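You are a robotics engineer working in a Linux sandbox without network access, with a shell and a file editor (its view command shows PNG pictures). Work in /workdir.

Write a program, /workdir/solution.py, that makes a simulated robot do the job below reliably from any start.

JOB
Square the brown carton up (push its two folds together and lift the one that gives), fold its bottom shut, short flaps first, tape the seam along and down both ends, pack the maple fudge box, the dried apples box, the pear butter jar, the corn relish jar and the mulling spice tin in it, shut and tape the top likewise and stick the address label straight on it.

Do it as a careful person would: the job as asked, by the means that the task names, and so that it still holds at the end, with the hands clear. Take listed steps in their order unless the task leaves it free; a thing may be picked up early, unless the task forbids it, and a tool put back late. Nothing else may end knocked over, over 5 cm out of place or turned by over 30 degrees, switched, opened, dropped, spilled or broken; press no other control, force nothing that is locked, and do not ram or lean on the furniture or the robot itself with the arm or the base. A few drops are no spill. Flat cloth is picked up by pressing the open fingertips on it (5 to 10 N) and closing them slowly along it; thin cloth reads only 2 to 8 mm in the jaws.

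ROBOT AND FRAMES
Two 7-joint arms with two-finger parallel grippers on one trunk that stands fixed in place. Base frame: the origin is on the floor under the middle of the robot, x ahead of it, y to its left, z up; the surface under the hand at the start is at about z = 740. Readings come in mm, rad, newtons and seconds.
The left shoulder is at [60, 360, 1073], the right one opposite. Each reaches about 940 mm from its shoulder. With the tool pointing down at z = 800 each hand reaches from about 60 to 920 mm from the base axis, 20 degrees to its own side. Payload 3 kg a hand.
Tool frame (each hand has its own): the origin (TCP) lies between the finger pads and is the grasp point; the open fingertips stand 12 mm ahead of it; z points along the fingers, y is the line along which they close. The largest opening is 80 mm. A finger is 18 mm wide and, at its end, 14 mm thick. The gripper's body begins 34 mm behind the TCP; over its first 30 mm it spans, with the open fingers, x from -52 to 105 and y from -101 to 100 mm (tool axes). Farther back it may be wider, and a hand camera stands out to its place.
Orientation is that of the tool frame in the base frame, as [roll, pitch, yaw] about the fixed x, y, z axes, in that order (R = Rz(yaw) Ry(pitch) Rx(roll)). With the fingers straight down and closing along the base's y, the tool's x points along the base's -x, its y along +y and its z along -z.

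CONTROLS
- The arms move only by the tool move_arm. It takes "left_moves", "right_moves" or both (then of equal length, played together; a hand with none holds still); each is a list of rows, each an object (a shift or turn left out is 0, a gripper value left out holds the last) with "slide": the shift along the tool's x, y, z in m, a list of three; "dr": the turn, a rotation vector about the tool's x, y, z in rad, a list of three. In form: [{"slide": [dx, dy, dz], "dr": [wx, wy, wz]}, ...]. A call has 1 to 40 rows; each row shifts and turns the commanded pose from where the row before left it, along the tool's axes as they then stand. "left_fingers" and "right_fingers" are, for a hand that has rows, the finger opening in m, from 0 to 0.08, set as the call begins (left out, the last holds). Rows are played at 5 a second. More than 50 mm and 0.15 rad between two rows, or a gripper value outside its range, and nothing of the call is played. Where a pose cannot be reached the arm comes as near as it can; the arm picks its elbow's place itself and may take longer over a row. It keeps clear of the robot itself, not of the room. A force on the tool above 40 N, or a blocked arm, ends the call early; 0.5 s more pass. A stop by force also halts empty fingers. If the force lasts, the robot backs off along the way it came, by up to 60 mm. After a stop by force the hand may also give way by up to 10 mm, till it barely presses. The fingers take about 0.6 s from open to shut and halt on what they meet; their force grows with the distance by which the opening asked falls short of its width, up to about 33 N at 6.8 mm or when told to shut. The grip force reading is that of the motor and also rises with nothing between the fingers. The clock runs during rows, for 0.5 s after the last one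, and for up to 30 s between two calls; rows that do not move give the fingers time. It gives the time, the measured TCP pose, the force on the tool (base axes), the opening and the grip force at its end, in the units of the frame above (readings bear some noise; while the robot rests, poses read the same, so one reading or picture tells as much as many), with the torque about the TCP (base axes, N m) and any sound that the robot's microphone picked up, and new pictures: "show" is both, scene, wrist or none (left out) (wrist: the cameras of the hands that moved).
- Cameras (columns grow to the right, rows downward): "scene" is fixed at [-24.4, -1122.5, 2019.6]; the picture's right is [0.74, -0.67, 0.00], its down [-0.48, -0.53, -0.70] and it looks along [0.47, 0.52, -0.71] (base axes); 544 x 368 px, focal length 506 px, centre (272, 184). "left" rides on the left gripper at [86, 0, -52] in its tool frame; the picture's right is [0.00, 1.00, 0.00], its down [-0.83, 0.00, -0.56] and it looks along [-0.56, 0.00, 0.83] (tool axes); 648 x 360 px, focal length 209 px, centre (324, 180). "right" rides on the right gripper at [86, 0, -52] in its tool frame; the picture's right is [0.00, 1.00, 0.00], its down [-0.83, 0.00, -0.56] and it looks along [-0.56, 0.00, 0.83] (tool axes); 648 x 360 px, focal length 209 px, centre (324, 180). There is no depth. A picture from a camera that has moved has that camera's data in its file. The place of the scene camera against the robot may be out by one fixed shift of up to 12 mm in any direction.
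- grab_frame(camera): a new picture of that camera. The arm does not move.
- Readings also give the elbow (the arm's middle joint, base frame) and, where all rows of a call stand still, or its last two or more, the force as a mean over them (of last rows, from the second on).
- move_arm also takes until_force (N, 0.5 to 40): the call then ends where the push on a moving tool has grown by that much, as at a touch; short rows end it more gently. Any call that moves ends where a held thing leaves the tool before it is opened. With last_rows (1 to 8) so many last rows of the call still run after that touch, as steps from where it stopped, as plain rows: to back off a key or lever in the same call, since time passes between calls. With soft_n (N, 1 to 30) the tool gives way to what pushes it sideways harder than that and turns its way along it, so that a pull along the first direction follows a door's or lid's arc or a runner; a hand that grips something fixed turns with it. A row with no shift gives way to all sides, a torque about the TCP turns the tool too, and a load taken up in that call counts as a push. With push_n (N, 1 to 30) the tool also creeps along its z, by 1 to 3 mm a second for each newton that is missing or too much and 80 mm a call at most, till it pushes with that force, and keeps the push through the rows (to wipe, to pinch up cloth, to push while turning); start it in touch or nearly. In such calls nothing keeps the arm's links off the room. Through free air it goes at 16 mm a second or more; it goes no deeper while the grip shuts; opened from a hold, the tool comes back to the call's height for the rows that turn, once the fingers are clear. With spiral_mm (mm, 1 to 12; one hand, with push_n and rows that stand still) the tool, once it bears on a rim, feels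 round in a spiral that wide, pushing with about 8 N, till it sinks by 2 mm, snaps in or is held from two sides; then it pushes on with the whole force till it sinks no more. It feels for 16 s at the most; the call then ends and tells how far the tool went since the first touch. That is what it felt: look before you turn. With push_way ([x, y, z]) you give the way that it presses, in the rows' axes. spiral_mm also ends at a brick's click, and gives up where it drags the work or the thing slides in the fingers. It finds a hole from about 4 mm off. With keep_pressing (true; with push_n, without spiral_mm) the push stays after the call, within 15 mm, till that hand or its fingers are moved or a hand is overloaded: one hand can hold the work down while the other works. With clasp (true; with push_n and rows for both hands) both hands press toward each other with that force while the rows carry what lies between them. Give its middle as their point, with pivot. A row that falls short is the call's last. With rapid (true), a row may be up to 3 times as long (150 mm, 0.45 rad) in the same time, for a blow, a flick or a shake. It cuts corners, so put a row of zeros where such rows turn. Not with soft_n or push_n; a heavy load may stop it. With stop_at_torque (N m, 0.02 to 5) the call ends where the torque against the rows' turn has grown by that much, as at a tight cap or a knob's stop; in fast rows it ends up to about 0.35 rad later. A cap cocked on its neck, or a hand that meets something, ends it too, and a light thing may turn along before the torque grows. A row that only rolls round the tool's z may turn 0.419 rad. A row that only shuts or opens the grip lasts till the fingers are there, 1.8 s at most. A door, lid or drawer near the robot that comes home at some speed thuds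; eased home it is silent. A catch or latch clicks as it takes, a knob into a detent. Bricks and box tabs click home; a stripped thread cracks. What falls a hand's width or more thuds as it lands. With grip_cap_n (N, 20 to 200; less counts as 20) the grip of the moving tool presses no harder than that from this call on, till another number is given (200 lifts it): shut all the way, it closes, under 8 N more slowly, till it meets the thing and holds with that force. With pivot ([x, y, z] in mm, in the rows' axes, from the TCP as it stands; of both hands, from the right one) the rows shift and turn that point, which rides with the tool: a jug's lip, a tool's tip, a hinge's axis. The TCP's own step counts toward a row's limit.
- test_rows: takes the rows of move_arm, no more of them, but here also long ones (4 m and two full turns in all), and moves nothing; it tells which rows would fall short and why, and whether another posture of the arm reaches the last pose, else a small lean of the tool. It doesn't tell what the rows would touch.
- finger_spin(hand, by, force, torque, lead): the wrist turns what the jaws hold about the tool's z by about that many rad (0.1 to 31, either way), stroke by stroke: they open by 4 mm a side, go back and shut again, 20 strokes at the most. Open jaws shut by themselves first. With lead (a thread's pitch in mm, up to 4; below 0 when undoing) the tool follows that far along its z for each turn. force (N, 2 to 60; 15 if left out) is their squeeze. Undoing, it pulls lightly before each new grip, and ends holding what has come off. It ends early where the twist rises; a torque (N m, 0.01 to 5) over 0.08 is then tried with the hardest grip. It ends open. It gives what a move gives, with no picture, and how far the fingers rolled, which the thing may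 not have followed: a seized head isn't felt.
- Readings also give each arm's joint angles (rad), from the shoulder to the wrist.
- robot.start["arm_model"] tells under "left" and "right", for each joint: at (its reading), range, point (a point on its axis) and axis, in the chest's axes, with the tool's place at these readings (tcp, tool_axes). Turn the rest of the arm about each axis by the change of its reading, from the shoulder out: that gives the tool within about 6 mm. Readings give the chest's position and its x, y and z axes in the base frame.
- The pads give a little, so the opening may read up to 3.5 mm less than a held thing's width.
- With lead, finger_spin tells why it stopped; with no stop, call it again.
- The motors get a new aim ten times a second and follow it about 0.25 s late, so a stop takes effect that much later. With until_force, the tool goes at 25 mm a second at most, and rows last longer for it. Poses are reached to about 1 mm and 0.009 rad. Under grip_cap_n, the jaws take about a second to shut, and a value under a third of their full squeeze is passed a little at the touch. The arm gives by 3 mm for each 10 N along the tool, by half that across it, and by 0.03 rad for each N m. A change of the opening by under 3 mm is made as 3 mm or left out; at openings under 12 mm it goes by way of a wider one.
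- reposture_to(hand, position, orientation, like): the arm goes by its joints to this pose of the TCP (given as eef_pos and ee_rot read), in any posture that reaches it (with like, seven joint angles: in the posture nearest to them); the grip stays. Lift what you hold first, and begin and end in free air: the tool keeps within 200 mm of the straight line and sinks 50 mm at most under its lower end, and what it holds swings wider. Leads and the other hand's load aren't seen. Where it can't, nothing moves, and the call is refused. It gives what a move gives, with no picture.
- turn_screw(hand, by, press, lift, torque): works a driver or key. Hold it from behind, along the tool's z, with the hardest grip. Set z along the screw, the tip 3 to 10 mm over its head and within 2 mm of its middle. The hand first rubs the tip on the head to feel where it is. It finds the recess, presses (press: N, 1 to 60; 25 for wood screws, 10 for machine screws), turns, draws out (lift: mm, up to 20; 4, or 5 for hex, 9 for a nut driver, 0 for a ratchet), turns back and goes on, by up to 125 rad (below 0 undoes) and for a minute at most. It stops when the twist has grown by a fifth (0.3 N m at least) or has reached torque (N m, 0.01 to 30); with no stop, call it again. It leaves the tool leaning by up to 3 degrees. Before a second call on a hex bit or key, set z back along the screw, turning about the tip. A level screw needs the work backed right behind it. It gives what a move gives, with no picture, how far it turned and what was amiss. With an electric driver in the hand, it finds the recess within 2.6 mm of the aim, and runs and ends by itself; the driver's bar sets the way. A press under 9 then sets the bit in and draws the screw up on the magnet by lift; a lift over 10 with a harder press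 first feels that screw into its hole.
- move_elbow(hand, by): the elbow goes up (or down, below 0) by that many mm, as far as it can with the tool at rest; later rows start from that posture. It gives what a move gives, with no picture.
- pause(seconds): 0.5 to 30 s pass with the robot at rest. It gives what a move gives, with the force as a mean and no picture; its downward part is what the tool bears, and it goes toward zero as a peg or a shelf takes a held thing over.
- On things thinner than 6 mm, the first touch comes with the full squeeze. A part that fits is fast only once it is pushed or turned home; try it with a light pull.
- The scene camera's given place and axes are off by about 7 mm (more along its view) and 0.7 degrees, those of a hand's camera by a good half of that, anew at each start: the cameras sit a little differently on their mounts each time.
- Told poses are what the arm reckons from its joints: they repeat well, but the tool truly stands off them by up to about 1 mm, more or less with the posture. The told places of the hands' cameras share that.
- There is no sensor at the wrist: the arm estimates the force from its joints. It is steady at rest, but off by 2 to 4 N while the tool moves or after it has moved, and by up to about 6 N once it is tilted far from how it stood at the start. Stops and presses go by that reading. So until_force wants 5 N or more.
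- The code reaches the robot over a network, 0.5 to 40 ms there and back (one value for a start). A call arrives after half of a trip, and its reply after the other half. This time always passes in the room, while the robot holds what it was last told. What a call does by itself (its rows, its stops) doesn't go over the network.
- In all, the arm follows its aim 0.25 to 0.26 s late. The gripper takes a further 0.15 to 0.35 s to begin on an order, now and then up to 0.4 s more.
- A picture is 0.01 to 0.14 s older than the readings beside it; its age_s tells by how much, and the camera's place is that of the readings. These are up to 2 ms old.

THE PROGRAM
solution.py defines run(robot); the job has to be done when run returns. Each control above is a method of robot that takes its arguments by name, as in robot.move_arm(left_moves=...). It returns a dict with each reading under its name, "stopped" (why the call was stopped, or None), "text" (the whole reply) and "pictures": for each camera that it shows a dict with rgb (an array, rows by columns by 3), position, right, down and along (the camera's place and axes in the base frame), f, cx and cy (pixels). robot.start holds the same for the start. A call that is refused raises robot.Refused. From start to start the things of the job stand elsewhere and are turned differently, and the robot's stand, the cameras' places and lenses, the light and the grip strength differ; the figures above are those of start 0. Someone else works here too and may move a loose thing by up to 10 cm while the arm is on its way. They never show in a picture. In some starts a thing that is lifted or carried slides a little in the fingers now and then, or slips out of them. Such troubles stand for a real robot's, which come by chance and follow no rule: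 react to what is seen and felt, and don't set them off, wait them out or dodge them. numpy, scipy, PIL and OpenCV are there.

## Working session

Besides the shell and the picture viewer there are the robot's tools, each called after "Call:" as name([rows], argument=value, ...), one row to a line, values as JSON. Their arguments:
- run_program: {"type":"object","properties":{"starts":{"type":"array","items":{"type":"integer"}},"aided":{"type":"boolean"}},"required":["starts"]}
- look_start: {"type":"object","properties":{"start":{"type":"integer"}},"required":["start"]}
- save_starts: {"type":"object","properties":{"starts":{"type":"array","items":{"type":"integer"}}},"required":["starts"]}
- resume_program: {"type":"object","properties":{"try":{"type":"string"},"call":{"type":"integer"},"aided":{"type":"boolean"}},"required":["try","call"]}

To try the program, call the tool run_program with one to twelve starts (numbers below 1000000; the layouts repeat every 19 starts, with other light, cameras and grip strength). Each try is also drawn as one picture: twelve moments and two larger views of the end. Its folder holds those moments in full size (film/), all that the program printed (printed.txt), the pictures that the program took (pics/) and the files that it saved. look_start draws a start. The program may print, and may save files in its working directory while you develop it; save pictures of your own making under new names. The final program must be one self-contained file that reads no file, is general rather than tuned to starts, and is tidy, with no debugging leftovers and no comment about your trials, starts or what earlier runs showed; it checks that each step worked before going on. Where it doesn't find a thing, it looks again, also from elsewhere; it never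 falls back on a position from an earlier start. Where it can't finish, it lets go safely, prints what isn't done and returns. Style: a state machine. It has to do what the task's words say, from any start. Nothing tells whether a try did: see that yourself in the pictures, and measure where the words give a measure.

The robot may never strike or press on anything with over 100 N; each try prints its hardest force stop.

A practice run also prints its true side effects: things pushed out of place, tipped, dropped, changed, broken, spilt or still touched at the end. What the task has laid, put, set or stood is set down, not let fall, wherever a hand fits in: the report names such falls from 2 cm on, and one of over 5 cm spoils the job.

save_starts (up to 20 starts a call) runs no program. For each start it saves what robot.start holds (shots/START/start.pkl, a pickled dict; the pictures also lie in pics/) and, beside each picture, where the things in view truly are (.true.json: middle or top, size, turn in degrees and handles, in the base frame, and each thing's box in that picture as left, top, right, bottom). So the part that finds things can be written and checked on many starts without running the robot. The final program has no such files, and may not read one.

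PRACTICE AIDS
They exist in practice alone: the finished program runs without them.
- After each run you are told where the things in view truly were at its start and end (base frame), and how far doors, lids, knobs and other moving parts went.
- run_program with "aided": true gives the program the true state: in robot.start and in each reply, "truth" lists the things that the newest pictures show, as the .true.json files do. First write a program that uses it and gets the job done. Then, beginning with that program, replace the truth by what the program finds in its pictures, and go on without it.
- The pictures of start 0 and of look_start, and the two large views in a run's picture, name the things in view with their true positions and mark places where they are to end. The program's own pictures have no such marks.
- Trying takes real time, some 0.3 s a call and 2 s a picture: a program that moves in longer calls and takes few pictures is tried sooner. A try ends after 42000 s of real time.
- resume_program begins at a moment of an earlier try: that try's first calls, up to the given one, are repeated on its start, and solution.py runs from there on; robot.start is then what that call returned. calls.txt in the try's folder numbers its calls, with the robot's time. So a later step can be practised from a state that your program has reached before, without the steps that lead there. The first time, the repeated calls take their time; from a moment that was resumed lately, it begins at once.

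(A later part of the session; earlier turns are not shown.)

Call:
run_program(starts=[218,217,212,214,221])

```text
start 218: the program ran to its end; ended at 1192 s after 497 calls; force stops 0; side effects: maple fudge box was let fall 2 cm into its place; dried apples box was let fall 3 cm into its place; pear butter jar was let fall 3 cm into its place; corn relish jar was let fall 3 cm into its place; mulling spice tin was let fall 4 cm into its place; picture: runs/113_start218/film.png
truly, at the start (base frame, mm): brown carton middle [727.0, -182.0, 742.0], turned -106.0 degrees; maple fudge box middle [707.0, 4.0, 758.0], turned 53.0 degrees; brown carton inside top [680.0, -169.0, 818.0], turned -106.0 degrees; dried apples box middle [704.0, 121.0, 762.0], turned 91.0 degrees; pear butter jar middle [726.0, 271.0, 763.0], turned 123.0 degrees; corn relish jar middle [620.0, 98.0, 763.0], turned -109.0 degrees; mulling spice tin middle [610.0, 195.0, 760.0], turned 166.0 degrees; address label middle [881.0, 99.0, 815.0], turned -112.0 degrees; brown carton back bottom flap middle [596.0, -301.0, 751.0], turned to 0.0 degrees (shut 90.0, open 0.0); brown carton right bottom flap middle [592.0, -331.0, 744.0], turned to -0.0 degrees (shut 90.0, open 0.0); brown carton front bottom flap middle [637.0, -157.0, 742.0], turned to 0.0 degrees (shut 90.0, open 0.0); brown carton back wall middle [687.0, -327.0, 751.0], turned to 178.0 degrees (shut 90.0, open 0.0); brown carton left bottom flap middle [649.0, -129.0, 748.0], turned to 0.0 degrees (shut 90.0, open 0.0); brown carton right wall middle [678.0, -356.0, 744.0], turned to 2.0 degrees (shut 90.0, open 0.0); brown carton left wall middle [735.0, -153.0, 748.0], turned to 2.0 degrees (shut 90.0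, open 0.0); brown carton back top flap middle [777.0, -352.0, 751.0], turned to 0.0 degrees (shut 90.0, open 0.0)
truly, at the end (base frame, mm): brown carton middle [612.0, -238.0, 797.0], turned 142.0 degrees; address label middle [674.0, -157.0, 855.0], turned -129.0 degrees; brown carton front top flap middle [635.0, -208.0, 853.0], turned to 90.1 degrees (shut 90.0, open 0.0); brown carton left top flap middle [710.0, -218.0, 849.0], turned to 89.8 degrees (shut 90.0, open 0.0); red tape gun middle [767.0, -575.0, 769.0], turned 19.0 degrees; brown carton left wall middle [741.0, -240.0, 797.0], turned to 87.6 degrees (shut 90.0, open 0.0); brown carton right top flap middle [603.0, -132.0, 849.0], turned to 89.8 degrees (shut 90.0, open 0.0); brown carton back top flap middle [677.0, -143.0, 853.0], turned to 90.1 degrees (shut 90.0, open 0.0)
truly, parts that move: brown carton back bottom flap turns from 90 (shut) to 0 (open) degrees: 0 at the start, -0.5 to 90.3 on the way, 90 at the end; brown carton right bottom flap turns from 90 (shut) to 0 (open) degrees: -0 at the start, -0 to 114.5 on the way, 89.7 at the end; brown carton front bottom flap turns from 90 (shut) to 0 (open) degrees: 0 at the start, -3.6 to 90 on the way, 90 at the end; brown carton back wall turns from 90 (shut) to 0 (open) degrees: 178 at the start, 45 to 178 on the way, 92.4 at the end; brown carton left bottom flap turns from 90 (shut) to 0 (open) degrees: 0 at the start, 0 to 113.9 on the way, 89.7 at the end; brown carton right wall turns from 90 (shut) to 0 (open) degrees: 2 at the start, 2 to 135 on the way, 87.6 at the end; brown carton left wall turns from 90 (shut) to 0 (open) degrees: 2 at the start, 2 to 135 on the way, 87.6 at the end; brown carton back top flap turns from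 90 (shut) to 0 (open) degrees: 0 at the start, -148.5 to 90.3 on the way, 90.1 at the end
clear: the dried apples box is not where it was
The parcel is done.

start 217: the program ran to its end; ended at 1282 s after 535 calls; force stops 0; side effects: maple fudge box was let fall 4 cm into its place; dried apples box was let fall 3 cm into its place; pear butter jar was let fall 3 cm into its place; corn relish jar was let fall 3 cm into its place; mulling spice tin was let fall 3 cm into its place; picture: runs/113_start217/film.png
truly, at the start (base frame, mm): brown carton middle [672.0, -370.0, 742.0], turned -81.0 degrees; maple fudge box middle [706.0, -142.0, 758.0], turned -126.0 degrees; brown carton inside top [623.0, -378.0, 818.0], turned -81.0 degrees; dried apples box middle [745.0, -26.0, 762.0], turned -31.0 degrees; pear butter jar middle [604.0, -150.0, 763.0], turned -89.0 degrees; corn relish jar middle [607.0, -72.0, 763.0], turned 130.0 degrees; mulling spice tin middle [659.0, 67.0, 760.0], turned 158.0 degrees; address label middle [861.0, -50.0, 815.0], turned -81.0 degrees; brown carton left bottom flap middle [579.0, -355.0, 748.0], turned to 0.0 degrees (shut 90.0, open 0.0); brown carton front bottom flap middle [579.0, -385.0, 742.0], turned to 0.0 degrees (shut 90.0, open 0.0); brown carton back bottom flap middle [603.0, -533.0, 751.0], turned to 0.0 degrees (shut 90.0, open 0.0); brown carton left wall middle [667.0, -340.0, 748.0], turned to 2.0 degrees (shut 90.0, open 0.0); label feeder middle [887.0, -46.0, 777.0], turned -81.0 degrees; brown carton back wall middle [696.0, -518.0, 751.0], turned to 178.0 degrees (shut 90.0, open 0.0)
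truly, at the end (base frame, mm): brown carton middle [657.0, -319.0, 797.0], turned 172.0 degrees; address label middle [670.0, -216.0, 855.0], turned -97.0 degrees; brown carton front top flap middle [662.0, -282.0, 853.0], turned to 90.1 degrees (shut 90.0, open 0.0); brown carton right top flap middle [596.0, -232.0, 849.0], turned to 89.8 degrees (shut 90.0, open 0.0); brown carton right wall middle [558.0, -228.0, 797.0], turned to 87.5 degrees (shut 90.0, open 0.0); brown carton left top flap middle [732.0, -254.0, 849.0], turned to 89.8 degrees (shut 90.0, open 0.0); brown carton back top flap middle [666.0, -204.0, 853.0], turned to 90.1 degrees (shut 90.0, open 0.0); brown carton left wall middle [770.0, -257.0, 797.0], turned to 87.5 degrees (shut 90.0, open 0.0); brown carton back wall middle [671.0, -166.0, 797.0], turned to 92.5 degrees (shut 90.0, open 0.0)
truly, parts that move: brown carton left bottom flap turns from 90 (shut) to 0 (open) degrees: 0 at the start, 0 to 112.4 on the way, 89.7 at the end; brown carton front bottom flap turns from 90 (shut) to 0 (open) degrees: 0 at the start, -3.6 to 90.1 on the way, 90 at the end; brown carton back bottom flap turns from 90 (shut) to 0 (open) degrees: 0 at the start, -0.3 to 90.3 on the way, 90 at the end; brown carton left wall turns from 90 (shut) to 0 (open) degrees: 2 at the start, 2 to 135 on the way, 87.5 at the end; brown carton back wall turns from 90 (shut) to 0 (open) degrees: 178 at the start, 45 to 178 on the way, 92.5 at the end; brown carton left top flap turns from 90 (shut) to 0 (open) degrees: 0 at the start, 0 to 114 on the way, 89.8 at the end; brown carton front top flap turns from 90 (shut) to 0 (open) degrees: 0 at the start, -153.1 to 90.3 on the way, 90.1 at the end; brown carton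 back top flap turns from 90 (shut) to 0 (open) degrees: 0 at the start, -149.2 to 90.3 on the way, 90.1 at the end
pack: a move was cut short: stopped in row 6 (left hand): the held thing left the tool; the commanded pose is now the measured one
The parcel is done.

start 212: the program ran to its end; ended at 1185 s after 498 calls; force stops 0; side effects: maple fudge box was let fall 4 cm into its place; pear butter jar was let fall 3 cm into its place; mulling spice tin was let fall 3 cm into its place; picture: runs/113_start212/film.png
truly, at the start (base frame, mm): brown carton middle [725.0, -246.0, 742.0], turned -86.0 degrees; maple fudge box middle [872.0, -95.0, 758.0], turned 2.0 degrees; brown carton inside top [675.0, -249.0, 818.0], turned -86.0 degrees; dried apples box middle [691.0, 217.0, 762.0], turned -174.0 degrees; pear butter jar middle [672.0, -63.0, 763.0], turned 20.0 degrees; corn relish jar middle [656.0, 50.0, 763.0], turned 84.0 degrees; mulling spice tin middle [740.0, 107.0, 760.0], turned 152.0 degrees; address label middle [829.0, 25.0, 815.0], turned -91.0 degrees; brown carton left bottom flap middle [633.0, -222.0, 748.0], turned to 0.0 degrees (shut 90.0, open 0.0); brown carton front bottom flap middle [631.0, -252.0, 742.0], turned to 0.0 degrees (shut 90.0, open 0.0); brown carton back bottom flap middle [641.0, -402.0, 751.0], turned to 0.0 degrees (shut 90.0, open 0.0); brown carton left wall middle [723.0, -216.0, 748.0], turned to 2.0 degrees (shut 90.0, open 0.0)
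truly, at the end (base frame, mm): brown carton middle [617.0, -238.0, 797.0], turned 146.0 degrees; address label middle [677.0, -148.0, 855.0], turned -125.0 degrees; brown carton front top flap middle [638.0, -207.0, 853.0], turned to 90.1 degrees (shut 90.0, open 0.0); brown carton left top flap middle [714.0, -212.0, 849.0], turned to 89.8 degrees (shut 90.0, open 0.0); brown carton right top flap middle [601.0, -133.0, 849.0], turned to 89.8 degrees (shut 90.0, open 0.0); brown carton left wall middle [746.0, -232.0, 797.0], turned to 87.6 degrees (shut 90.0, open 0.0); brown carton back top flap middle [676.0, -139.0, 853.0], turned to 90.2 degrees (shut 90.0, open 0.0); red tape gun middle [809.0, -614.0, 769.0], turned -9.0 degrees
truly, parts that move: brown carton left bottom flap turns from 90 (shut) to 0 (open) degrees: 0 at the start, 0 to 116.4 on the way, 89.7 at the end; brown carton front bottom flap turns from 90 (shut) to 0 (open) degrees: 0 at the start, -4.2 to 90.1 on the way, 90 at the end; brown carton back bottom flap turns from 90 (shut) to 0 (open) degrees: 0 at the start, -0.5 to 90.3 on the way, 90 at the end; brown carton left wall turns from 90 (shut) to 0 (open) degrees: 2 at the start, 2 to 135 on the way, 87.6 at the end; brown carton back wall turns from 90 (shut) to 0 (open) degrees: 178 at the start, 45 to 178 on the way, 92.4 at the end; brown carton back top flap turns from 90 (shut) to 0 (open) degrees: 0 at the start, -153.4 to 90.3 on the way, 90.2 at the end; brown carton front top flap turns from 90 (shut) to 0 (open) degrees: 0 at the start, -149.8 to 90.3 on the way, 90.1 at the end; brown carton right wall turns from 90 (shut) to 0 (open) degrees: 2 at the start, 2 to 135 on the way, 87.6 at the end
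The parcel is done.

start 214: the program ran to its end; ended at 1141 s after 494 calls; force stops 0; side effects: maple fudge box was let fall 4 cm into its place; dried apples box was let fall 3 cm into its place; pear butter jar was let fall 3 cm into its place; corn relish jar was let fall 2 cm into its place; mulling spice tin was let fall 4 cm into its place; picture: runs/113_start214/film.png
truly, at the start (base frame, mm): brown carton middle [785.0, -216.0, 742.0], turned -87.0 degrees; maple fudge box middle [577.0, 129.0, 758.0], turned 86.0 degrees; brown carton inside top [736.0, -219.0, 818.0], turned -87.0 degrees; dried apples box middle [767.0, 192.0, 762.0], turned 100.0 degrees; pear butter jar middle [686.0, -45.0, 763.0], turned -136.0 degrees; corn relish jar middle [750.0, 60.0, 763.0], turned -175.0 degrees; mulling spice tin middle [676.0, 140.0, 760.0], turned 108.0 degrees; address label middle [880.0, 4.0, 815.0], turned -110.0 degrees; label feeder middle [905.0, -5.0, 777.0], turned -110.0 degrees; brown carton front bottom flap middle [692.0, -221.0, 742.0], turned to 0.0 degrees (shut 90.0, open 0.0); brown carton back bottom flap middle [700.0, -371.0, 751.0], turned to 0.0 degrees (shut 90.0, open 0.0); brown carton left bottom flap middle [694.0, -191.0, 748.0], turned to 0.0 degrees (shut 90.0, open 0.0); brown carton right bottom flap middle [706.0, -401.0, 744.0], turned to -0.0 degrees (shut 90.0, open 0.0); brown carton left wall middle [784.0, -186.0, 748.0], turned to 2.0 degrees (shut 90.0, open 0.0); brown carton back wall middle [794.0, -366.0, 751.0], turned to 178.0 degrees (shut 90.0, open 0.0); brown carton right wall middle [795.0, -396.0, 744.0], turned to 2.0 degrees (shut 90.0, open 0.0)
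truly, at the end (base frame, mm): brown carton middle [585.0, -229.0, 797.0], turned 153.0 degrees; address label middle [880.0, 4.0, 815.0], turned -110.0 degrees; red tape gun middle [639.0, -304.0, 769.0], turned 163.0 degrees; brown carton front top flap middle [602.0, -195.0, 853.0], turned to 89.8 degrees (shut 90.0, open 0.0); brown carton left top flap middle [677.0, -192.0, 849.0], turned to 89.7 degrees (shut 90.0, open 0.0); brown carton right top flap middle [557.0, -126.0, 849.0], turned to 89.7 degrees (shut 90.0, open 0.0); brown carton left wall middle [712.0, -208.0, 797.0], turned to 87.6 degrees (shut 90.0, open 0.0); brown carton back top flap middle [632.0, -123.0, 853.0], turned to 89.9 degrees (shut 90.0, open 0.0)
truly, parts that move: brown carton front bottom flap turns from 90 (shut) to 0 (open) degrees: 0 at the start, -3.6 to 90.2 on the way, 90 at the end; brown carton back bottom flap turns from 90 (shut) to 0 (open) degrees: 0 at the start, -0.4 to 90.3 on the way, 90 at the end; brown carton left bottom flap turns from 90 (shut) to 0 (open) degrees: 0 at the start, 0 to 111.6 on the way, 89.7 at the end; brown carton right bottom flap turns from 90 (shut) to 0 (open) degrees: -0 at the start, -0 to 114.5 on the way, 89.7 at the end; brown carton left wall turns from 90 (shut) to 0 (open) degrees: 2 at the start, 2 to 135 on the way, 87.6 at the end; brown carton back wall turns from 90 (shut) to 0 (open) degrees: 178 at the start, 45 to 178 on the way, 92.4 at the end; brown carton right wall turns from 90 (shut) to 0 (open) degrees: 2 at the start, 2 to 135 on the way, 87.6 at the end; brown carton back top flap turns from 90 (shut) to 0 (open) degrees: 0 at the start, -151.2 to 90.3 on the way, 89.9 at the end
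stow gun: a move was cut short: stopped in row 28 (right hand): the held thing left the tool; the commanded pose is now the measured one
stow gun: the fingers met the tape gun
stow gun: the fingers met the tape gun
stow gun: the fingers met the tape gun
stow gun: the fingers met the tape gun
stow gun: the fingers met the tape gun
Not done: tape the top; stick the label on

start 221: the program ran to its end; ended at 514 s after 178 calls; force stops 0; side effects: none; picture: runs/113_start221/film.png
truly, at the start (base frame, mm): brown carton middle [712.0, -207.0, 742.0], turned -82.0 degrees; maple fudge box middle [730.0, 4.0, 758.0], turned -95.0 degrees; brown carton inside top [663.0, -214.0, 818.0], turned -82.0 degrees; dried apples box middle [736.0, 147.0, 762.0], turned -103.0 degrees; pear butter jar middle [646.0, 13.0, 763.0], turned -96.0 degrees; corn relish jar middle [887.0, -32.0, 763.0], turned 77.0 degrees; mulling spice tin middle [593.0, 145.0, 760.0], turned -41.0 degrees; address label middle [860.0, 97.0, 815.0], turned -60.0 degrees; brown carton front bottom flap middle [619.0, -220.0, 742.0], turned to 0.0 degrees (shut 90.0, open 0.0); brown carton left bottom flap middle [619.0, -190.0, 748.0], turned to 0.0 degrees (shut 90.0, open 0.0); brown carton back bottom flap middle [641.0, -368.0, 751.0], turned to 0.0 degrees (shut 90.0, open 0.0); brown carton right bottom flap middle [649.0, -398.0, 744.0], turned to -0.0 degrees (shut 90.0, open 0.0); brown carton left wall middle [708.0, -177.0, 748.0], turned to 2.0 degrees (shut 90.0, open 0.0); brown carton back wall middle [733.0, -355.0, 751.0], turned to 178.0 degrees (shut 90.0, open 0.0); label feeder middle [883.0, 110.0, 777.0], turned -60.0 degrees; brown carton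 left top flap middle [797.0, -164.0, 748.0], turned to 0.0 degrees (shut 90.0, open 0.0)
truly, at the end (base frame, mm): brown carton middle [712.0, -207.0, 742.0], turned -82.0 degrees; maple fudge box middle [741.0, 337.0, 758.0], turned -107.0 degrees; brown carton inside top [663.0, -214.0, 818.0], turned -82.0 degrees; dried apples box middle [682.0, 258.0, 762.0], turned -107.0 degrees; pear butter jar middle [598.0, 271.0, 763.0], turned -163.0 degrees; corn relish jar middle [975.0, 9.0, 763.0], turned 76.0 degrees; mulling spice tin middle [768.0, 243.0, 760.0], turned -109.0 degrees; address label middle [860.0, 97.0, 815.0], turned -60.0 degrees; brown carton back bottom flap middle [641.0, -368.0, 751.0], turned to 0.0 degrees (shut 90.0, open 0.0); brown carton back wall middle [733.0, -355.0, 751.0], turned to 178.0 degrees (shut 90.0, open 0.0); red tape gun middle [804.0, -558.0, 769.0], turned 26.0 degrees; brown carton front bottom flap middle [619.0, -220.0, 742.0], turned to 0.0 degrees (shut 90.0, open 0.0); brown carton left bottom flap middle [619.0, -190.0, 748.0], turned to 0.0 degrees (shut 90.0, open 0.0); brown carton back top flap middle [826.0, -342.0, 751.0], turned to 0.0 degrees (shut 90.0, open 0.0)
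truly, parts that move: brown carton front bottom flap turns from 90 (shut) to 0 (open) degrees: 0 at the start, 0 to 0 on the way, 0 at the end; brown carton left bottom flap turns from 90 (shut) to 0 (open) degrees: 0 at the start, 0 to 0 on the way, 0 at the end; brown carton back bottom flap turns from 90 (shut) to 0 (open) degrees: 0 at the start, 0 to 0 on the way, 0 at the end; brown carton right bottom flap turns from 90 (shut) to 0 (open) degrees: -0 at the start, -0 to -0 on the way, -0 at the end; brown carton left wall turns from 90 (shut) to 0 (open) degrees: 2 at the start, 2 to 2 on the way, 2 at the end; brown carton back wall turns from 90 (shut) to 0 (open) degrees: 178 at the start, 178 to 178 on the way, 178 at the end; brown carton left top flap turns from 90 (shut) to 0 (open) degrees: 0 at the start, 0 to 0 on the way, 0 at the end; brown carton back top flap turns from 90 (shut) to 0 (open) degrees: 0 at the start, 0 to 0 on the way, 0 at the end
clear: there is no way to move the corn relish jar
recover: the corn relish jar is not in sight
recover: the corn relish jar is not in sight
clear: there is no way to move the corn relish jar
clear: there is no way to move the corn relish jar
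clear: there is no way to move the corn relish jar
clear: there is no way to move the corn relish jar
clear: there is no way to move the corn relish jar
Not done: square the carton up; fold the bottom shut; tape the bottom; pack the goods; fold the top shut; tape the top; stick the label on
```

```bash
cd /workdir && ls runs/113_start214 runs/113_start214/film runs/113_start221 && ls runs/113_start214/pics | tail -30 && ls runs/113_start221/pics | tail -40; wc -l src/*
```

```text
runs/113_start214:
calls.txt
film
film.png
pics
printed.txt
solution.py

runs/113_start214/film:
00_0s.png
01_50s.png
02_88s.png
03_129s.png
04_192s.png
05_281s.png
06_350s.png
07_496s.png
08_692s.png
09_857s.png
10_1007s.png
11_1141s.png

runs/113_start221:
calls.txt
film
film.png
pics
printed.txt
solution.py
420_left.json
420_left.png
421_right.json
421_right.png
425_right.json
425_right.png
427_right.json
427_right.png
438_left.json
438_left.png
501_right.json
501_right.png
503_right.json
503_right.png
510_right.json
510_right.png
512_right.json
512_right.png
520_right.json
520_right.png
522_right.json
522_right.png
529_right.json
529_right.png
531_right.json
531_right.png
538_right.json
538_right.png
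541_right.json
541_right.png
146_left.json
146_left.png
147_right.json
147_right.png
157_left.json
157_left.png
158_right.json
158_right.png
160_left.json
160_left.png
161_right.json
161_right.png
163_left.json
163_left.png
164_right.json
164_right.png
174_left.json
174_left.png
175_right.json
175_right.png
177_left.json
177_left.png
178_right.json
178_right.png
180_left.json
180_left.png
181_right.json
181_right.png
191_left.json
191_left.png
192_right.json
192_right.png
194_left.json
194_left.png
195_right.json
195_right.png
197_left.json
197_left.png
198_right.json
198_right.png
   162 src/10_geom.py
   322 src/30_vision.py
   314 src/40_things.py
   196 src/45_body.py
   257 src/50_plan.py
   534 src/60_skills.py
   671 src/70_job.py
   115 src/dbg.py
  2571 total
```

View /workdir/runs/113_start214/film.png

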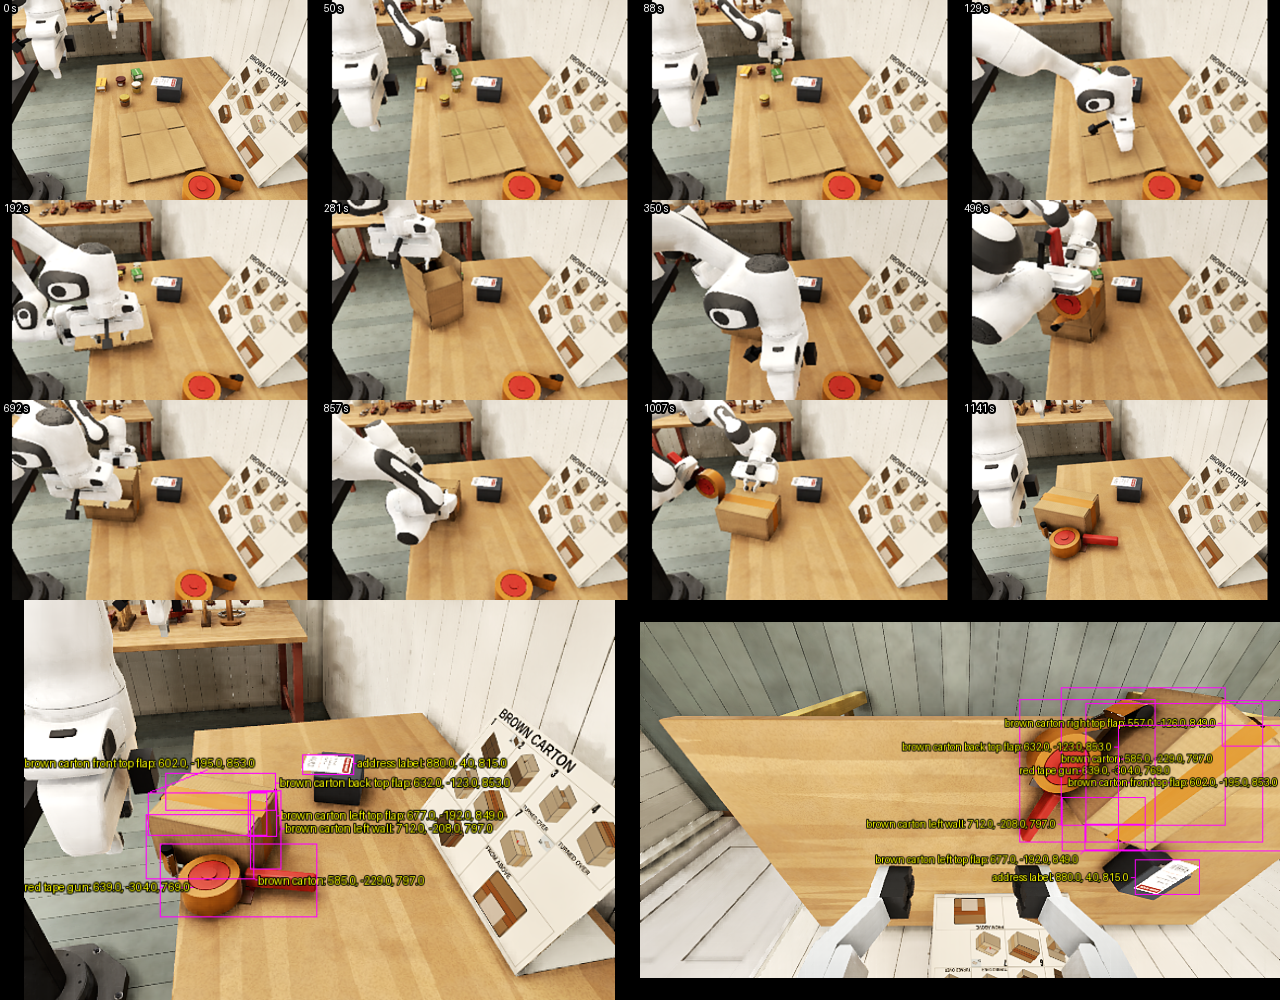

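View /workdir/runs/113_start221/film.png

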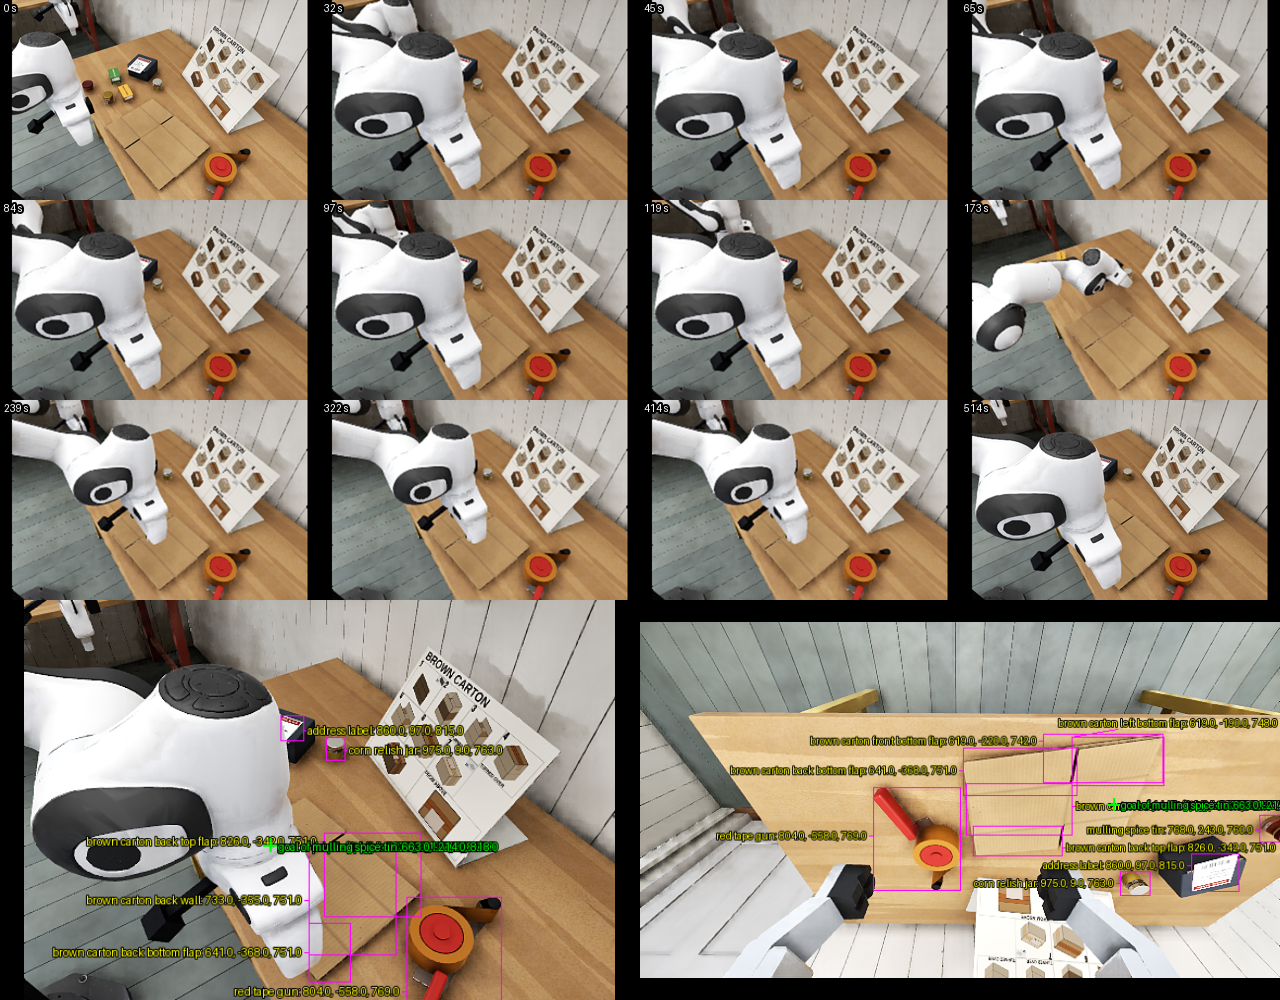

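```bash
cd /workdir && cat src/70_job.py | head -420
```

```text
# ---------------------------------------------------------------- the job

ENDS = {LEFT: NEAR_END, RIGHT: FAR_END}
SIDES = {LEFT: LEFT_SIDE, RIGHT: RIGHT_SIDE}
STEPS = ("square the carton up", "fold the bottom shut", "tape the bottom", "pack the goods",
         "fold the top shut", "tape the top", "stick the label on")
PATIENCE = 5
LABEL_Y = -28.0
# The least angle at which short flaps stay out of the way of the long ones.
SHORT_FLAPS_SET = 47
# How the hands come down beside the carton to clasp it: height, dip and gap.
CLASP_WAY = ((250, 55, 70), (190, 35, 45), (134, 20, 20), (104, 16, 12))
# Where the roller is (x, height, lean) when the left camera looks at the gun.
GUN_SHOWN = (-70, 38, -10)


def nip(frame, along, height, pitch=40.0):
    """The pose with the fingertips at the edge of a sheet that runs along the x of a frame."""
    s, c = sin_cos(pitch)
    return tips_at(frame.at(along, 0, height), axes(frame.R[:, 0] * c - EZ * s, frame.R[:, 1]))


def clasp(frame, height, rolled, dip, gap):
    """The poses of two hands whose fingertips are a gap away from the long walls."""
    across = frame.R[:, 1]
    reach = HALF_WIDE + BOARD + gap + 9 * abs(sin_cos(dip)[0])
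    return {hand: tips_at(frame.at(0, side * reach, height),
                          turn(across, -rolled) @ down(yaw_of(-side * across), 90 - dip))
            for hand, side in ((LEFT, -1), (RIGHT, 1))}


class Job(Skills):
    """The state machine: each state does one step, checks it and gives the name of the next."""

    def __init__(self, robot):
        super().__init__(robot)
        self.state = self.resume = "survey"
        self.troubles = collections.Counter()
        self.visits = collections.Counter()
        self.done = set()
        self.shots, self.tools = [], []

    def step(self):
        """Runs one state. After a mishap the job goes on at the state that resume names."""
        state = self.state
        self.visits[state] += 1
        if state != "recover":
            self.resume = state
        try:
            require(self.visits[state] <= 30, "the step does not come to an end")
            self.state = getattr(self, state)()
        except (Trouble, self.body.robot.Refused) as trouble:
            print("%s: %s" % (state.replace("_", " "), trouble))
            self.troubles[state] += 1
            self.state = "recover" if self.troubles[state] <= PATIENCE else "give_up"

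    def recover(self):
        """Gets the hands free and looks where everything is now, from other places if it has to.

        While only the gun makes trouble, the left hand stays on the flaps.
        """
        if self.resume in ("check_flaps", "fetch_gun", "stow_gun"):
            self.let_go([RIGHT])
            return self.resume
        self.let_go()
        if self.layout:
            self.look_round([STATIONS[(k - self.troubles["recover"]) % len(STATIONS)] for k in range(3)])
        return self.resume

    def give_up(self):
        with contextlib.suppress(Trouble, self.body.robot.Refused):
            self.let_go()
        return "report"

    def report(self):
        missing = [step for step in STEPS if step not in self.done]
        print("Not done: " + "; ".join(missing) if missing else "The parcel is done.")

    # ---- making room

    def survey(self):
        """Looks at the table, from one more place each time, and plans where the work is done."""
        seen = len(self.shots) // 2
        for station in STATIONS[seen:max(3, seen + 1)]:
            self.shots += self.visit(station)
            self.tools += [(self.body.pose(hand), self.body.width(hand)) for hand in HANDS]
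        require(self.eyes.calibrate(self.shots, self.tools), "the cameras do not see the finger pads")
        views = [self.eyes.develop(shot) for shot in self.shots]
        front, left = find_table_edges(views)
        area = front, 950, -500, left
        label, flat = find_label(views, area), find_flat_carton(views, area)
        gun = find_gun(views, (front, 950, -900, -300))
        require(label and flat and gun, "the label, the carton or the tape gun is not in sight")
        taken, goods = feeder_solids(label) + gun_solids(gun), the_goods()
        for good in goods:
            _, good.frame = find_good(views, good.shape, area, taken)
            require(good.frame, "the %s is not in sight" % good.name)
            taken += good.solids()
        self.layout = Layout(self.body, (front, left), label, gun, flat, goods)
        self.shots = []
        return "clear"

    def clear(self):
        """Moves one good out of the way, or another to make room for it, till all can be packed where they stand."""
        goods = [good for good in self.layout.goods if not self.layout.is_ready(good)]
        if not goods:
            return "drag"
        goods.sort(key=lambda good: -good.frame.p[1])
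        others = [good for good in self.layout.goods if good not in goods and not good.parked]
        require(self.make_ready(goods) or self.make_ready(others), "there is no way to move the %s" % goods[0].name)
        return "clear"

    def drag(self):
        """Draws the flat carton to where its near flaps stand out over the table's edge."""
        layout, body = self.layout, self.body

        def palm(frame, height):
            return tips_at(frame.at(110, 0, height), down(frame.yaw + 90))

        self.stand_by(LEFT)
        top = 2 * HALF_WIDE * sin_cos(self.opened)[0]
        self.travel({RIGHT: palm(layout.flat, top + 155)}, fingers={RIGHT: 80})
        self.see_lying(self.eyes.look(RIGHT), [self.opened], 110)
        off = layout.flat_site.inv() @ layout.flat
        if abs(off.p[0]) < 12 and abs(off.p[1]) < 5 and abs(off.yaw) < 3:
            return "square" if self.opened < 14 else "stand"
        body.go(RIGHT, palm(layout.flat, top + 67))
        if self.see_lying(self.eyes.look(RIGHT), [self.opened], 110):
            require(body.go(RIGHT, palm(layout.flat, 22), step=10, until_force=20), "the fingers met something")
            body.go(RIGHT, palm(layout.flat, 5), step=4)
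            path = drag_path(layout.flat, layout.flat_site, layout.obstacles())
            body.go(RIGHT, *(palm(frame, 5) for frame in path), step=12, swing=3)
            layout.flat = layout.flat_site
            body.go(RIGHT, palm(layout.flat, top + 45), step=15)
            if self.opened > 8:
                body.go(RIGHT, palm(layout.flat, top + 155))
                self.see_lying(self.eyes.look(RIGHT), np.arange(2, self.opened + 5, 8), 60)
        return "drag"

    # ---- squaring up

    def at_fold(self, hand, x, height, tilt=0.0):
        """The pose with the fingertips against a fold of the lying carton."""
        flat = self.layout.flat
        return tips_at(flat.at(x, 0, height), down(flat.yaw + (180 if hand == RIGHT else 0), tilt), edge=-9)

    def lifting_fold(self, opened, inward=0.0, under=22.0):
        """The pose that has the right fold raised by an angle, the fingertips some way under it."""
        s, c = sin_cos(opened)
        radius = np.interp(opened, (80, 100), (150, 140))
        lower = np.interp(opened, (75, 100), (under, -3))
        return self.at_fold(RIGHT, HALF_LONG - inward + radius * c + BOARD * s, radius * s - lower)

    def square(self):
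        """Pushes the two folds together and lifts the right one, which gives."""
        body = self.body

        def push(keys, **options):
            return body.follow({LEFT: [self.at_fold(LEFT, *left) for left, _ in keys],
                                RIGHT: [self.at_fold(RIGHT, *right) for _, right in keys]}, **options)

        def arc(angles):
            tilts = [min(28, angle / 2) for angle in angles]
            inward = np.interp(angles, (18, 30, 45), (12, 7, 5))
            body.follow({LEFT: [self.at_fold(LEFT, -110, 1 + 9 * tilt / 28, tilt) for tilt in tilts],
                         RIGHT: [self.lifting_fold(*key, 7) for key in zip(angles, inward)]}, step=12, swing=4)

        self.resume = "clear"
        self.travel({LEFT: self.at_fold(LEFT, -122, 70), RIGHT: self.at_fold(RIGHT, 272, 70)},
                    fingers=dict.fromkeys(HANDS, 60))
        if not self.see_lying(self.eyes.look(*HANDS), [self.opened], 110):
            return "drag"
        require(push([((-122, 70), (272, 70)), ((-120, 6), (270, 6))], step=10, until_force=12),
                "the fingers met something beside the carton")
        push([((-112, 3, -1), (260, 2, 2)), ((-108, -2, -1), (254, 2, 2)), ((-108, -2, -1), (224, 2, 2))], step=2)
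        require(body.force(RIGHT) @ self.layout.flat.R[:, 0] > 12, "the folds are not between the hands")
        push([((-108, 0.3 * tilt - 2, tilt), (224, height, -tilt)) for height, tilt in
              ((2, 0), (6, 0), (10, 1), (15, 2), (20, 3), (25, 4), (30, 6), (40, 9))], step=2, swing=1)
        arc(np.arange(21, 76, 3))
        arc(np.arange(72, 23, -3))
        push([((-125, 12, 10), (262, 58, 0)), ((-135, 140, 0), (280, 140, 0))], step=15)
        self.see_lying(self.eyes.look(*HANDS), np.arange(2, 50, 6))
        require(self.opened > 14, "the carton has not opened")
        return "stand"

    def stand(self):
        """Holds the carton by a flap, bends it past square so that it stays open, and stands it up."""
        layout, body = self.layout, self.body

        def pinch(inside):
            flat = layout.flat
            return Pose(flat.at(35, inside - LONG_HINGE - FLAP, 2), axes(flat.R[:, 1], -flat.R[:, 0]))

        self.resume = "clear"
        self.travel({LEFT: self.at_fold(LEFT, -135, 160), RIGHT: self.at_fold(RIGHT, 280, 140)})
        body.go(LEFT, pinch(-55).raised(900), pinch(-30), opening=28)
        body.settle(LEFT)
        self.see_lying(self.eyes.look(*HANDS), self.opened + np.array([-4, 0, 4]))
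        require(pinch(10 + TIP).p[0] < layout.front - 2, "the flap does not stand out over the table's edge")
        self.pinch_flap(LEFT, pinch(-24), pinch(10))
        outward = layout.flat.R[:, 0]
        first = self.lifting_fold(self.opened).moved(outward * 15)
        body.go(RIGHT, first.moved(outward * 15 + EZ * 60), first, step=20, opening=60)
        body.go(RIGHT, *map(self.lifting_fold, np.linspace(self.opened, 135, 22)), step=15)
        body.wait(8)
        body.go(RIGHT, *map(self.lifting_fold, range(130, 59, -5)), step=15)
        body.go(RIGHT, body.aim[RIGHT].moved(outward * 50), body.aim[RIGHT].moved(outward * 130 + EZ * 80))
        self.see_lying(self.eyes.look(RIGHT), np.arange(20, 105, 6))
        require(self.opened > 60, "the carton does not stay open")
        self.stand_by(RIGHT)

        grip, hinge = body.aim[LEFT], -outward
        body.shift(LEFT, EZ * 80, step=12)
        body.go(LEFT, *(Pose(grip.p + shift, turn(hinge, angle) @ grip.R)
                        for shift, angle in (((16, 30, 208), 45), ((36, 50, 288), 90))), step=15, swing=4)
        site = layout.first_site

        def hanging(height, lean):
            s, c = sin_cos(self.opened)
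            R = turn(site.R[:, 0], lean) @ down(FIRST_YAW + 178)
            return Pose(site.at(HALF_WIDE * c - 42, HALF_WIDE * s + 3, height), R)

        body.go(LEFT, hanging(285, 3), step=15, swing=5)
        require(body.width(LEFT) > 2, "the carton has slipped out")
        self.carton, self.resume = Carton(site, self.opened), "bottom_short"
        body.go(LEFT, hanging(258, 3), hanging(251, 0), step=4, until_force=8)
        body.grip(LEFT, 30)
        body.go(LEFT, hanging(330, 0))
        return "bottom_short"

    # ---- shutting

    def bottom_short(self):
        """Pushes both short flaps down at once, from the ends, which also keeps the carton square."""
        carton, body, site = self.carton, self.body, self.layout.first_site

        def pushing(angle, radius, tilt=68):
            return {hand: self.on_flap(end, angle, radius, tilt) for hand, end in ENDS.items()}

        self.watch(dict.fromkeys(ENDS.values(), (-10, 90)), range(-4, 5))
        if min(carton.upper[end] for end in ENDS.values()) > SHORT_FLAPS_SET:
            require(abs(carton.skew - 90) < 8, "the carton is not square")
            self.done.add("square the carton up")
            return "turn"
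        if not within(carton.frame, site, 28, 4):
            self.carry_by_flap(RIGHT_SIDE, site)
        elif self.approach(pushing(-28, 125, 20), dict.fromkeys(HANDS, 60)):
            body.together([pushing(-28, 125, 20), pushing(-26, 62)], step=20)
            body.together([pushing(*key) for key in ((-8, 57), (14, 56), (30, 38), (50, 37), (70, 36),
                                                     (90, 34), (105, 32, 65), (118, 30, 61))], step=5)
            body.together([pushing(90, 32), pushing(40, 42), pushing(-25, 72, 55), pushing(-26, 140, 20)], step=20)
            carton.skew, carton.upper[FAR_END], carton.upper[NEAR_END] = 89, 55, 55
        return "bottom_short"

    def turn(self):
        """Takes the carton to where it is taped, and past that by what shutting it will turn it back."""
        site = self.layout.tape_site @ level(0, 5, 0, 2.5)
        if within(self.carton.frame, site, 12, 2):
            return "long_flaps"
        self.carry_by_flap(RIGHT_SIDE, site)
        return "turn"

    def hook(self, angle, radius):
        """The pose that has one left finger on the left flap and the other over the right one."""
        finger = self.carton.frame.R[:, 1] * (40 + np.clip(angle / 3, 0, 4))
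        return tips_at(self.carton.on_flap(LEFT_SIDE, angle, radius, 62) + finger,
                       down(self.carton.inward(NEAR_END), 28), edge=9)

    def long_flaps(self):
        """Folds the long flaps over the short ones, and leaves the left hand on them."""
        carton, body, hook = self.carton, self.body, self.hook

        def over_short_flaps(height):
            return self.on_top(LEFT_SIDE, 0, -42, height)

        def right_flap(keys):
            return [self.on_flap(RIGHT_SIDE, *key, -28, 9 if key[0] > -40 else None) for key in keys]

        def left_flap(keys):
            return [self.on_flap(LEFT_SIDE, *key, 20) for key in keys]

        if min(carton.upper[side] for side in SIDES.values()) > 35:
            return "shut_again"
        if not self.approach({LEFT: over_short_flaps(110), RIGHT: right_flap([(-50, 170, 40)])[0]},
                             {LEFT: 80, RIGHT: 70}):
            return "long_flaps"
        if carton.upper[RIGHT_SIDE] < -15:
            keys = [(-95, 120, 55), (-98, 58, 60), (-75, 56, 62), (-50, 58, 68), (-25, 54, 74), (0, 62, 78)]
        else:
            keys = [(-30, 100, 65), (-22, 72, 78), (0, 68, 78)]
        keys += [(15, 62, 78), (30, 57, 78), (45, 53, 78), (62, 49, 82), (78, 45, 86), (94, 42, 89)]
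        body.go(RIGHT, *right_flap(keys[:2]), step=30)
        if carton.upper[LEFT_SIDE] < 20:
            body.go(LEFT, over_short_flaps(110), over_short_flaps(55), step=30)
            body.go(LEFT, over_short_flaps(-7), step=8)
        body.go(RIGHT, *right_flap(keys[2:]), step=6)
        body.go(LEFT, over_short_flaps(120), step=20)
        if carton.upper[LEFT_SIDE] < -15:
            body.go(LEFT, *left_flap([(-40, 170, 20), (-95, 120, 50), (-98, 58, 55)]), step=30)
            body.go(LEFT, *left_flap([(angle, 56, 55) for angle in (-75, -50, -25, 0, 25)] + [(50, 52, 55)]), step=8)
            body.go(LEFT, *left_flap([(0, 80, 50), (-10, 130, 30)]), step=30)
        body.go(LEFT, hook(-8, 125), hook(-20, 66), step=30)
        body.go(LEFT, *(hook(*key) for key in ((0, 64), (20, 60), (45, 52), (70, 44), (92, 40))), step=6)
        across = carton.frame.R[:, 1]
        body.go(RIGHT, *(body.aim[RIGHT].moved(EZ * 8 + across * out) for out in (3, 73)), step=30)
        body.shift(LEFT, EZ * -7, step=4)
        if not within(carton.frame, self.layout.tape_site, 20, 5):
            body.shift(RIGHT, across * 130)
        return "check_flaps"

    def shut_again(self):
        """Presses both long flaps down from above, once they have been folded."""
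        shut = self.hook(92, 40)
        self.resume = "long_flaps"
        if not self.approach({LEFT: shut.moved(EZ * 90), RIGHT: self.beside()}, dict.fromkeys(HANDS, 80)):
            return "shut_again"
        self.body.go(LEFT, shut.moved(EZ * 45), step=20)
        self.body.go(LEFT, shut.moved(EZ * -7), step=5)
        return "check_flaps"

    def check_flaps(self):
        """With the left hand on the flaps, draws the carton to where it is taped and measures it."""
        carton, body = self.carton, self.body
        self.resume, carton.upper = "long_flaps", list(SHUT)
        self.press_flaps()
        if not within(carton.frame, self.layout.tape_site, 20, 5):
            self.draw_along(LEFT, self.layout.tape_site)
        body.travel({RIGHT: self.watch_pose(RIGHT)}, TABLE + carton.top + 100, fingers={RIGHT: 80})
        self.see_carton(self.eyes.look(*HANDS), dict.fromkeys(SIDES.values(), (-30, 93)))
        require(min(carton.upper) > (60 if carton.taped else 75), "a long flap is not down")
        carton.upper = list(SHUT)
        self.done.add("fold the %s shut" % carton.upper_end)
        self.stand_by(RIGHT)
        return "fetch_gun"

    # ---- taping

    def fetch_gun(self):
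        """Lifts the tape gun, after towing it nearer if it lies out of reach."""
        self.look_at_gun()
        if not self.hand_reaches(self.layout.gun @ GUN_GRIP):
            self.tow_gun(next(self.gun_places()))
        elif self.lift_gun():
            return "hang_gun"
        return "fetch_gun"

    def hang_gun(self):
        """Turns the roller downward, and undoes the gun's droop by laying its side against the carton."""
        body = self.body
        self.resume = "check_flaps"
        self.press_flaps()
        body.go(RIGHT, GUN_READY @ self.gun_grip, step=15, swing=4)
        self.swing_gun(self.gun_beside(65))
        self.hanging_joints = body.joints(RIGHT)
        body.go(RIGHT, self.gun_beside(-2), step=5)
        body.go(RIGHT, self.gun_beside(15), self.gun_beside(15).moved(EZ * 65), step=15)
        return "start_tape"

    def start_tape(self):
        """Rolls the tape up the far end, listening whether it comes off the roll, and over the edge."""
        carton, body = self.carton, self.body
        self.resume = "long_flaps" if self.troubles["start_tape"] % 2 else "check_flaps"
        self.roll(GUN_SHOWN, step=20)
        self.see_gun_hanging(self.eyes.look(LEFT))
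        width = body.width(RIGHT)
        lean = next((lean for lean in range(-56, -30, 4) if body.can_go(
            RIGHT, self.roller_pose(-140, 20, lean), self.roller_pose(-140, -LEG, lean - 1))), -30)
        self.roll((-138, 20, lean), (-138, -LEG, lean), step=15)
        self.roll((-134, -LEG, lean))
        touch = self.bear_on((-130, -LEG), lean, (1, 0), SIDE_GIVE, 3)
        self.gun_grip = self.gun_grip.moved(-EX * (touch + ROLLER_OUT) / sin_cos(lean)[0])
        require(any(self.climb(lean, width, aside) for aside in (0, 0, -5, 10)), "the tape does not come off the roll")
        carton.taped = True
        body.sounds.clear()
        clear = ROLLER_RADIUS + TWIST_SAG * max(0, body.width(RIGHT) - width)
        self.roll((4 - ROLLER_OUT, clear, lean), (-104, clear + 4, 0.6 * lean), (-97, 17, -10))
        depth = ROLLER_RADIUS + USUAL_DEPTH - self.bear_on((-97, 13), -10, (0, -1), END_GIVE, 5)
        slid = USUAL_DEPTH - self.roll_pressing([(x, ROLLER_RADIUS, -10, 90) for x in (-92, -82, -60)], depth)
        require(body.sounds["rip"] and not body.sounds["snap"], "the tape has not come over the edge")
        self.gun_grip = self.gun_grip.moved(-EX * slid)
        carton.frame = carton.frame @ Pose(-EX * slid * sin_cos(lean)[0])
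        return "run_tape"

    def run_tape(self):
        """Runs the tape along the seam and down the near end, and cuts it."""
        body, top = self.body, ROLLER_RADIUS
        seam, across, _ = self.carton.frame.R.T
        self.resume = "long_flaps"
        depth = self.roll_pressing([(x, top, -10, 90) for x in (-30, -4)], USUAL_DEPTH)

        body.shift(LEFT, EZ * 35 + seam * 20, step=8)
        body.settle(LEFT)
        body.shift(LEFT, seam * 20 - across * 140, opening=20)
        body.go(LEFT, *(self.on_top(LEFT_SIDE, 30, *key, 55) for key in ((-110, 40), (-62, 12))), step=30)
        body.go(LEFT, self.on_top(LEFT_SIDE, 30, -62, -9, 55), step=4)

        stretch = [(x, top, lean, 90) for x, lean in ((18, -5), (38, 0), (63, 8), (83, 14), (98, 20))]
        depth = self.roll_pressing(stretch, depth)
        self.roll((112, top - depth, 30), (123, 2, 45), (125, -6, 65), (125, -8, 86))
        near = self.bear_on((121, -8), 86, (-1, 0), END_GIVE, 4)
        stretch = [(near, height, 86, 180) for height in (-12, -22, -38, -56)]
        near += USUAL_DEPTH - self.roll_pressing(stretch, USUAL_DEPTH)
        self.roll((near - 6, -56, 52))
        body.sounds.clear()
        for lean in (44, 39, 35, 31, 27):
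            self.roll((near - 6 + (44 - lean) * 0.3, -56, lean), swing=2)
            if body.sounds["snap"]:
                return "stow_gun"
        raise Trouble("the tape has not been cut")

    def stow_gun(self):
        """Brings the tape gun back to its place."""
        layout = self.layout
        if self.gun_grip:
            self.return_gun()
        self.look_at_gun()
        if all(within(layout.gun @ part, layout.gun_home @ part, 34, 12) for part in (Pose(), Pose(EX * 130))):
            self.gun_stowed = True
```

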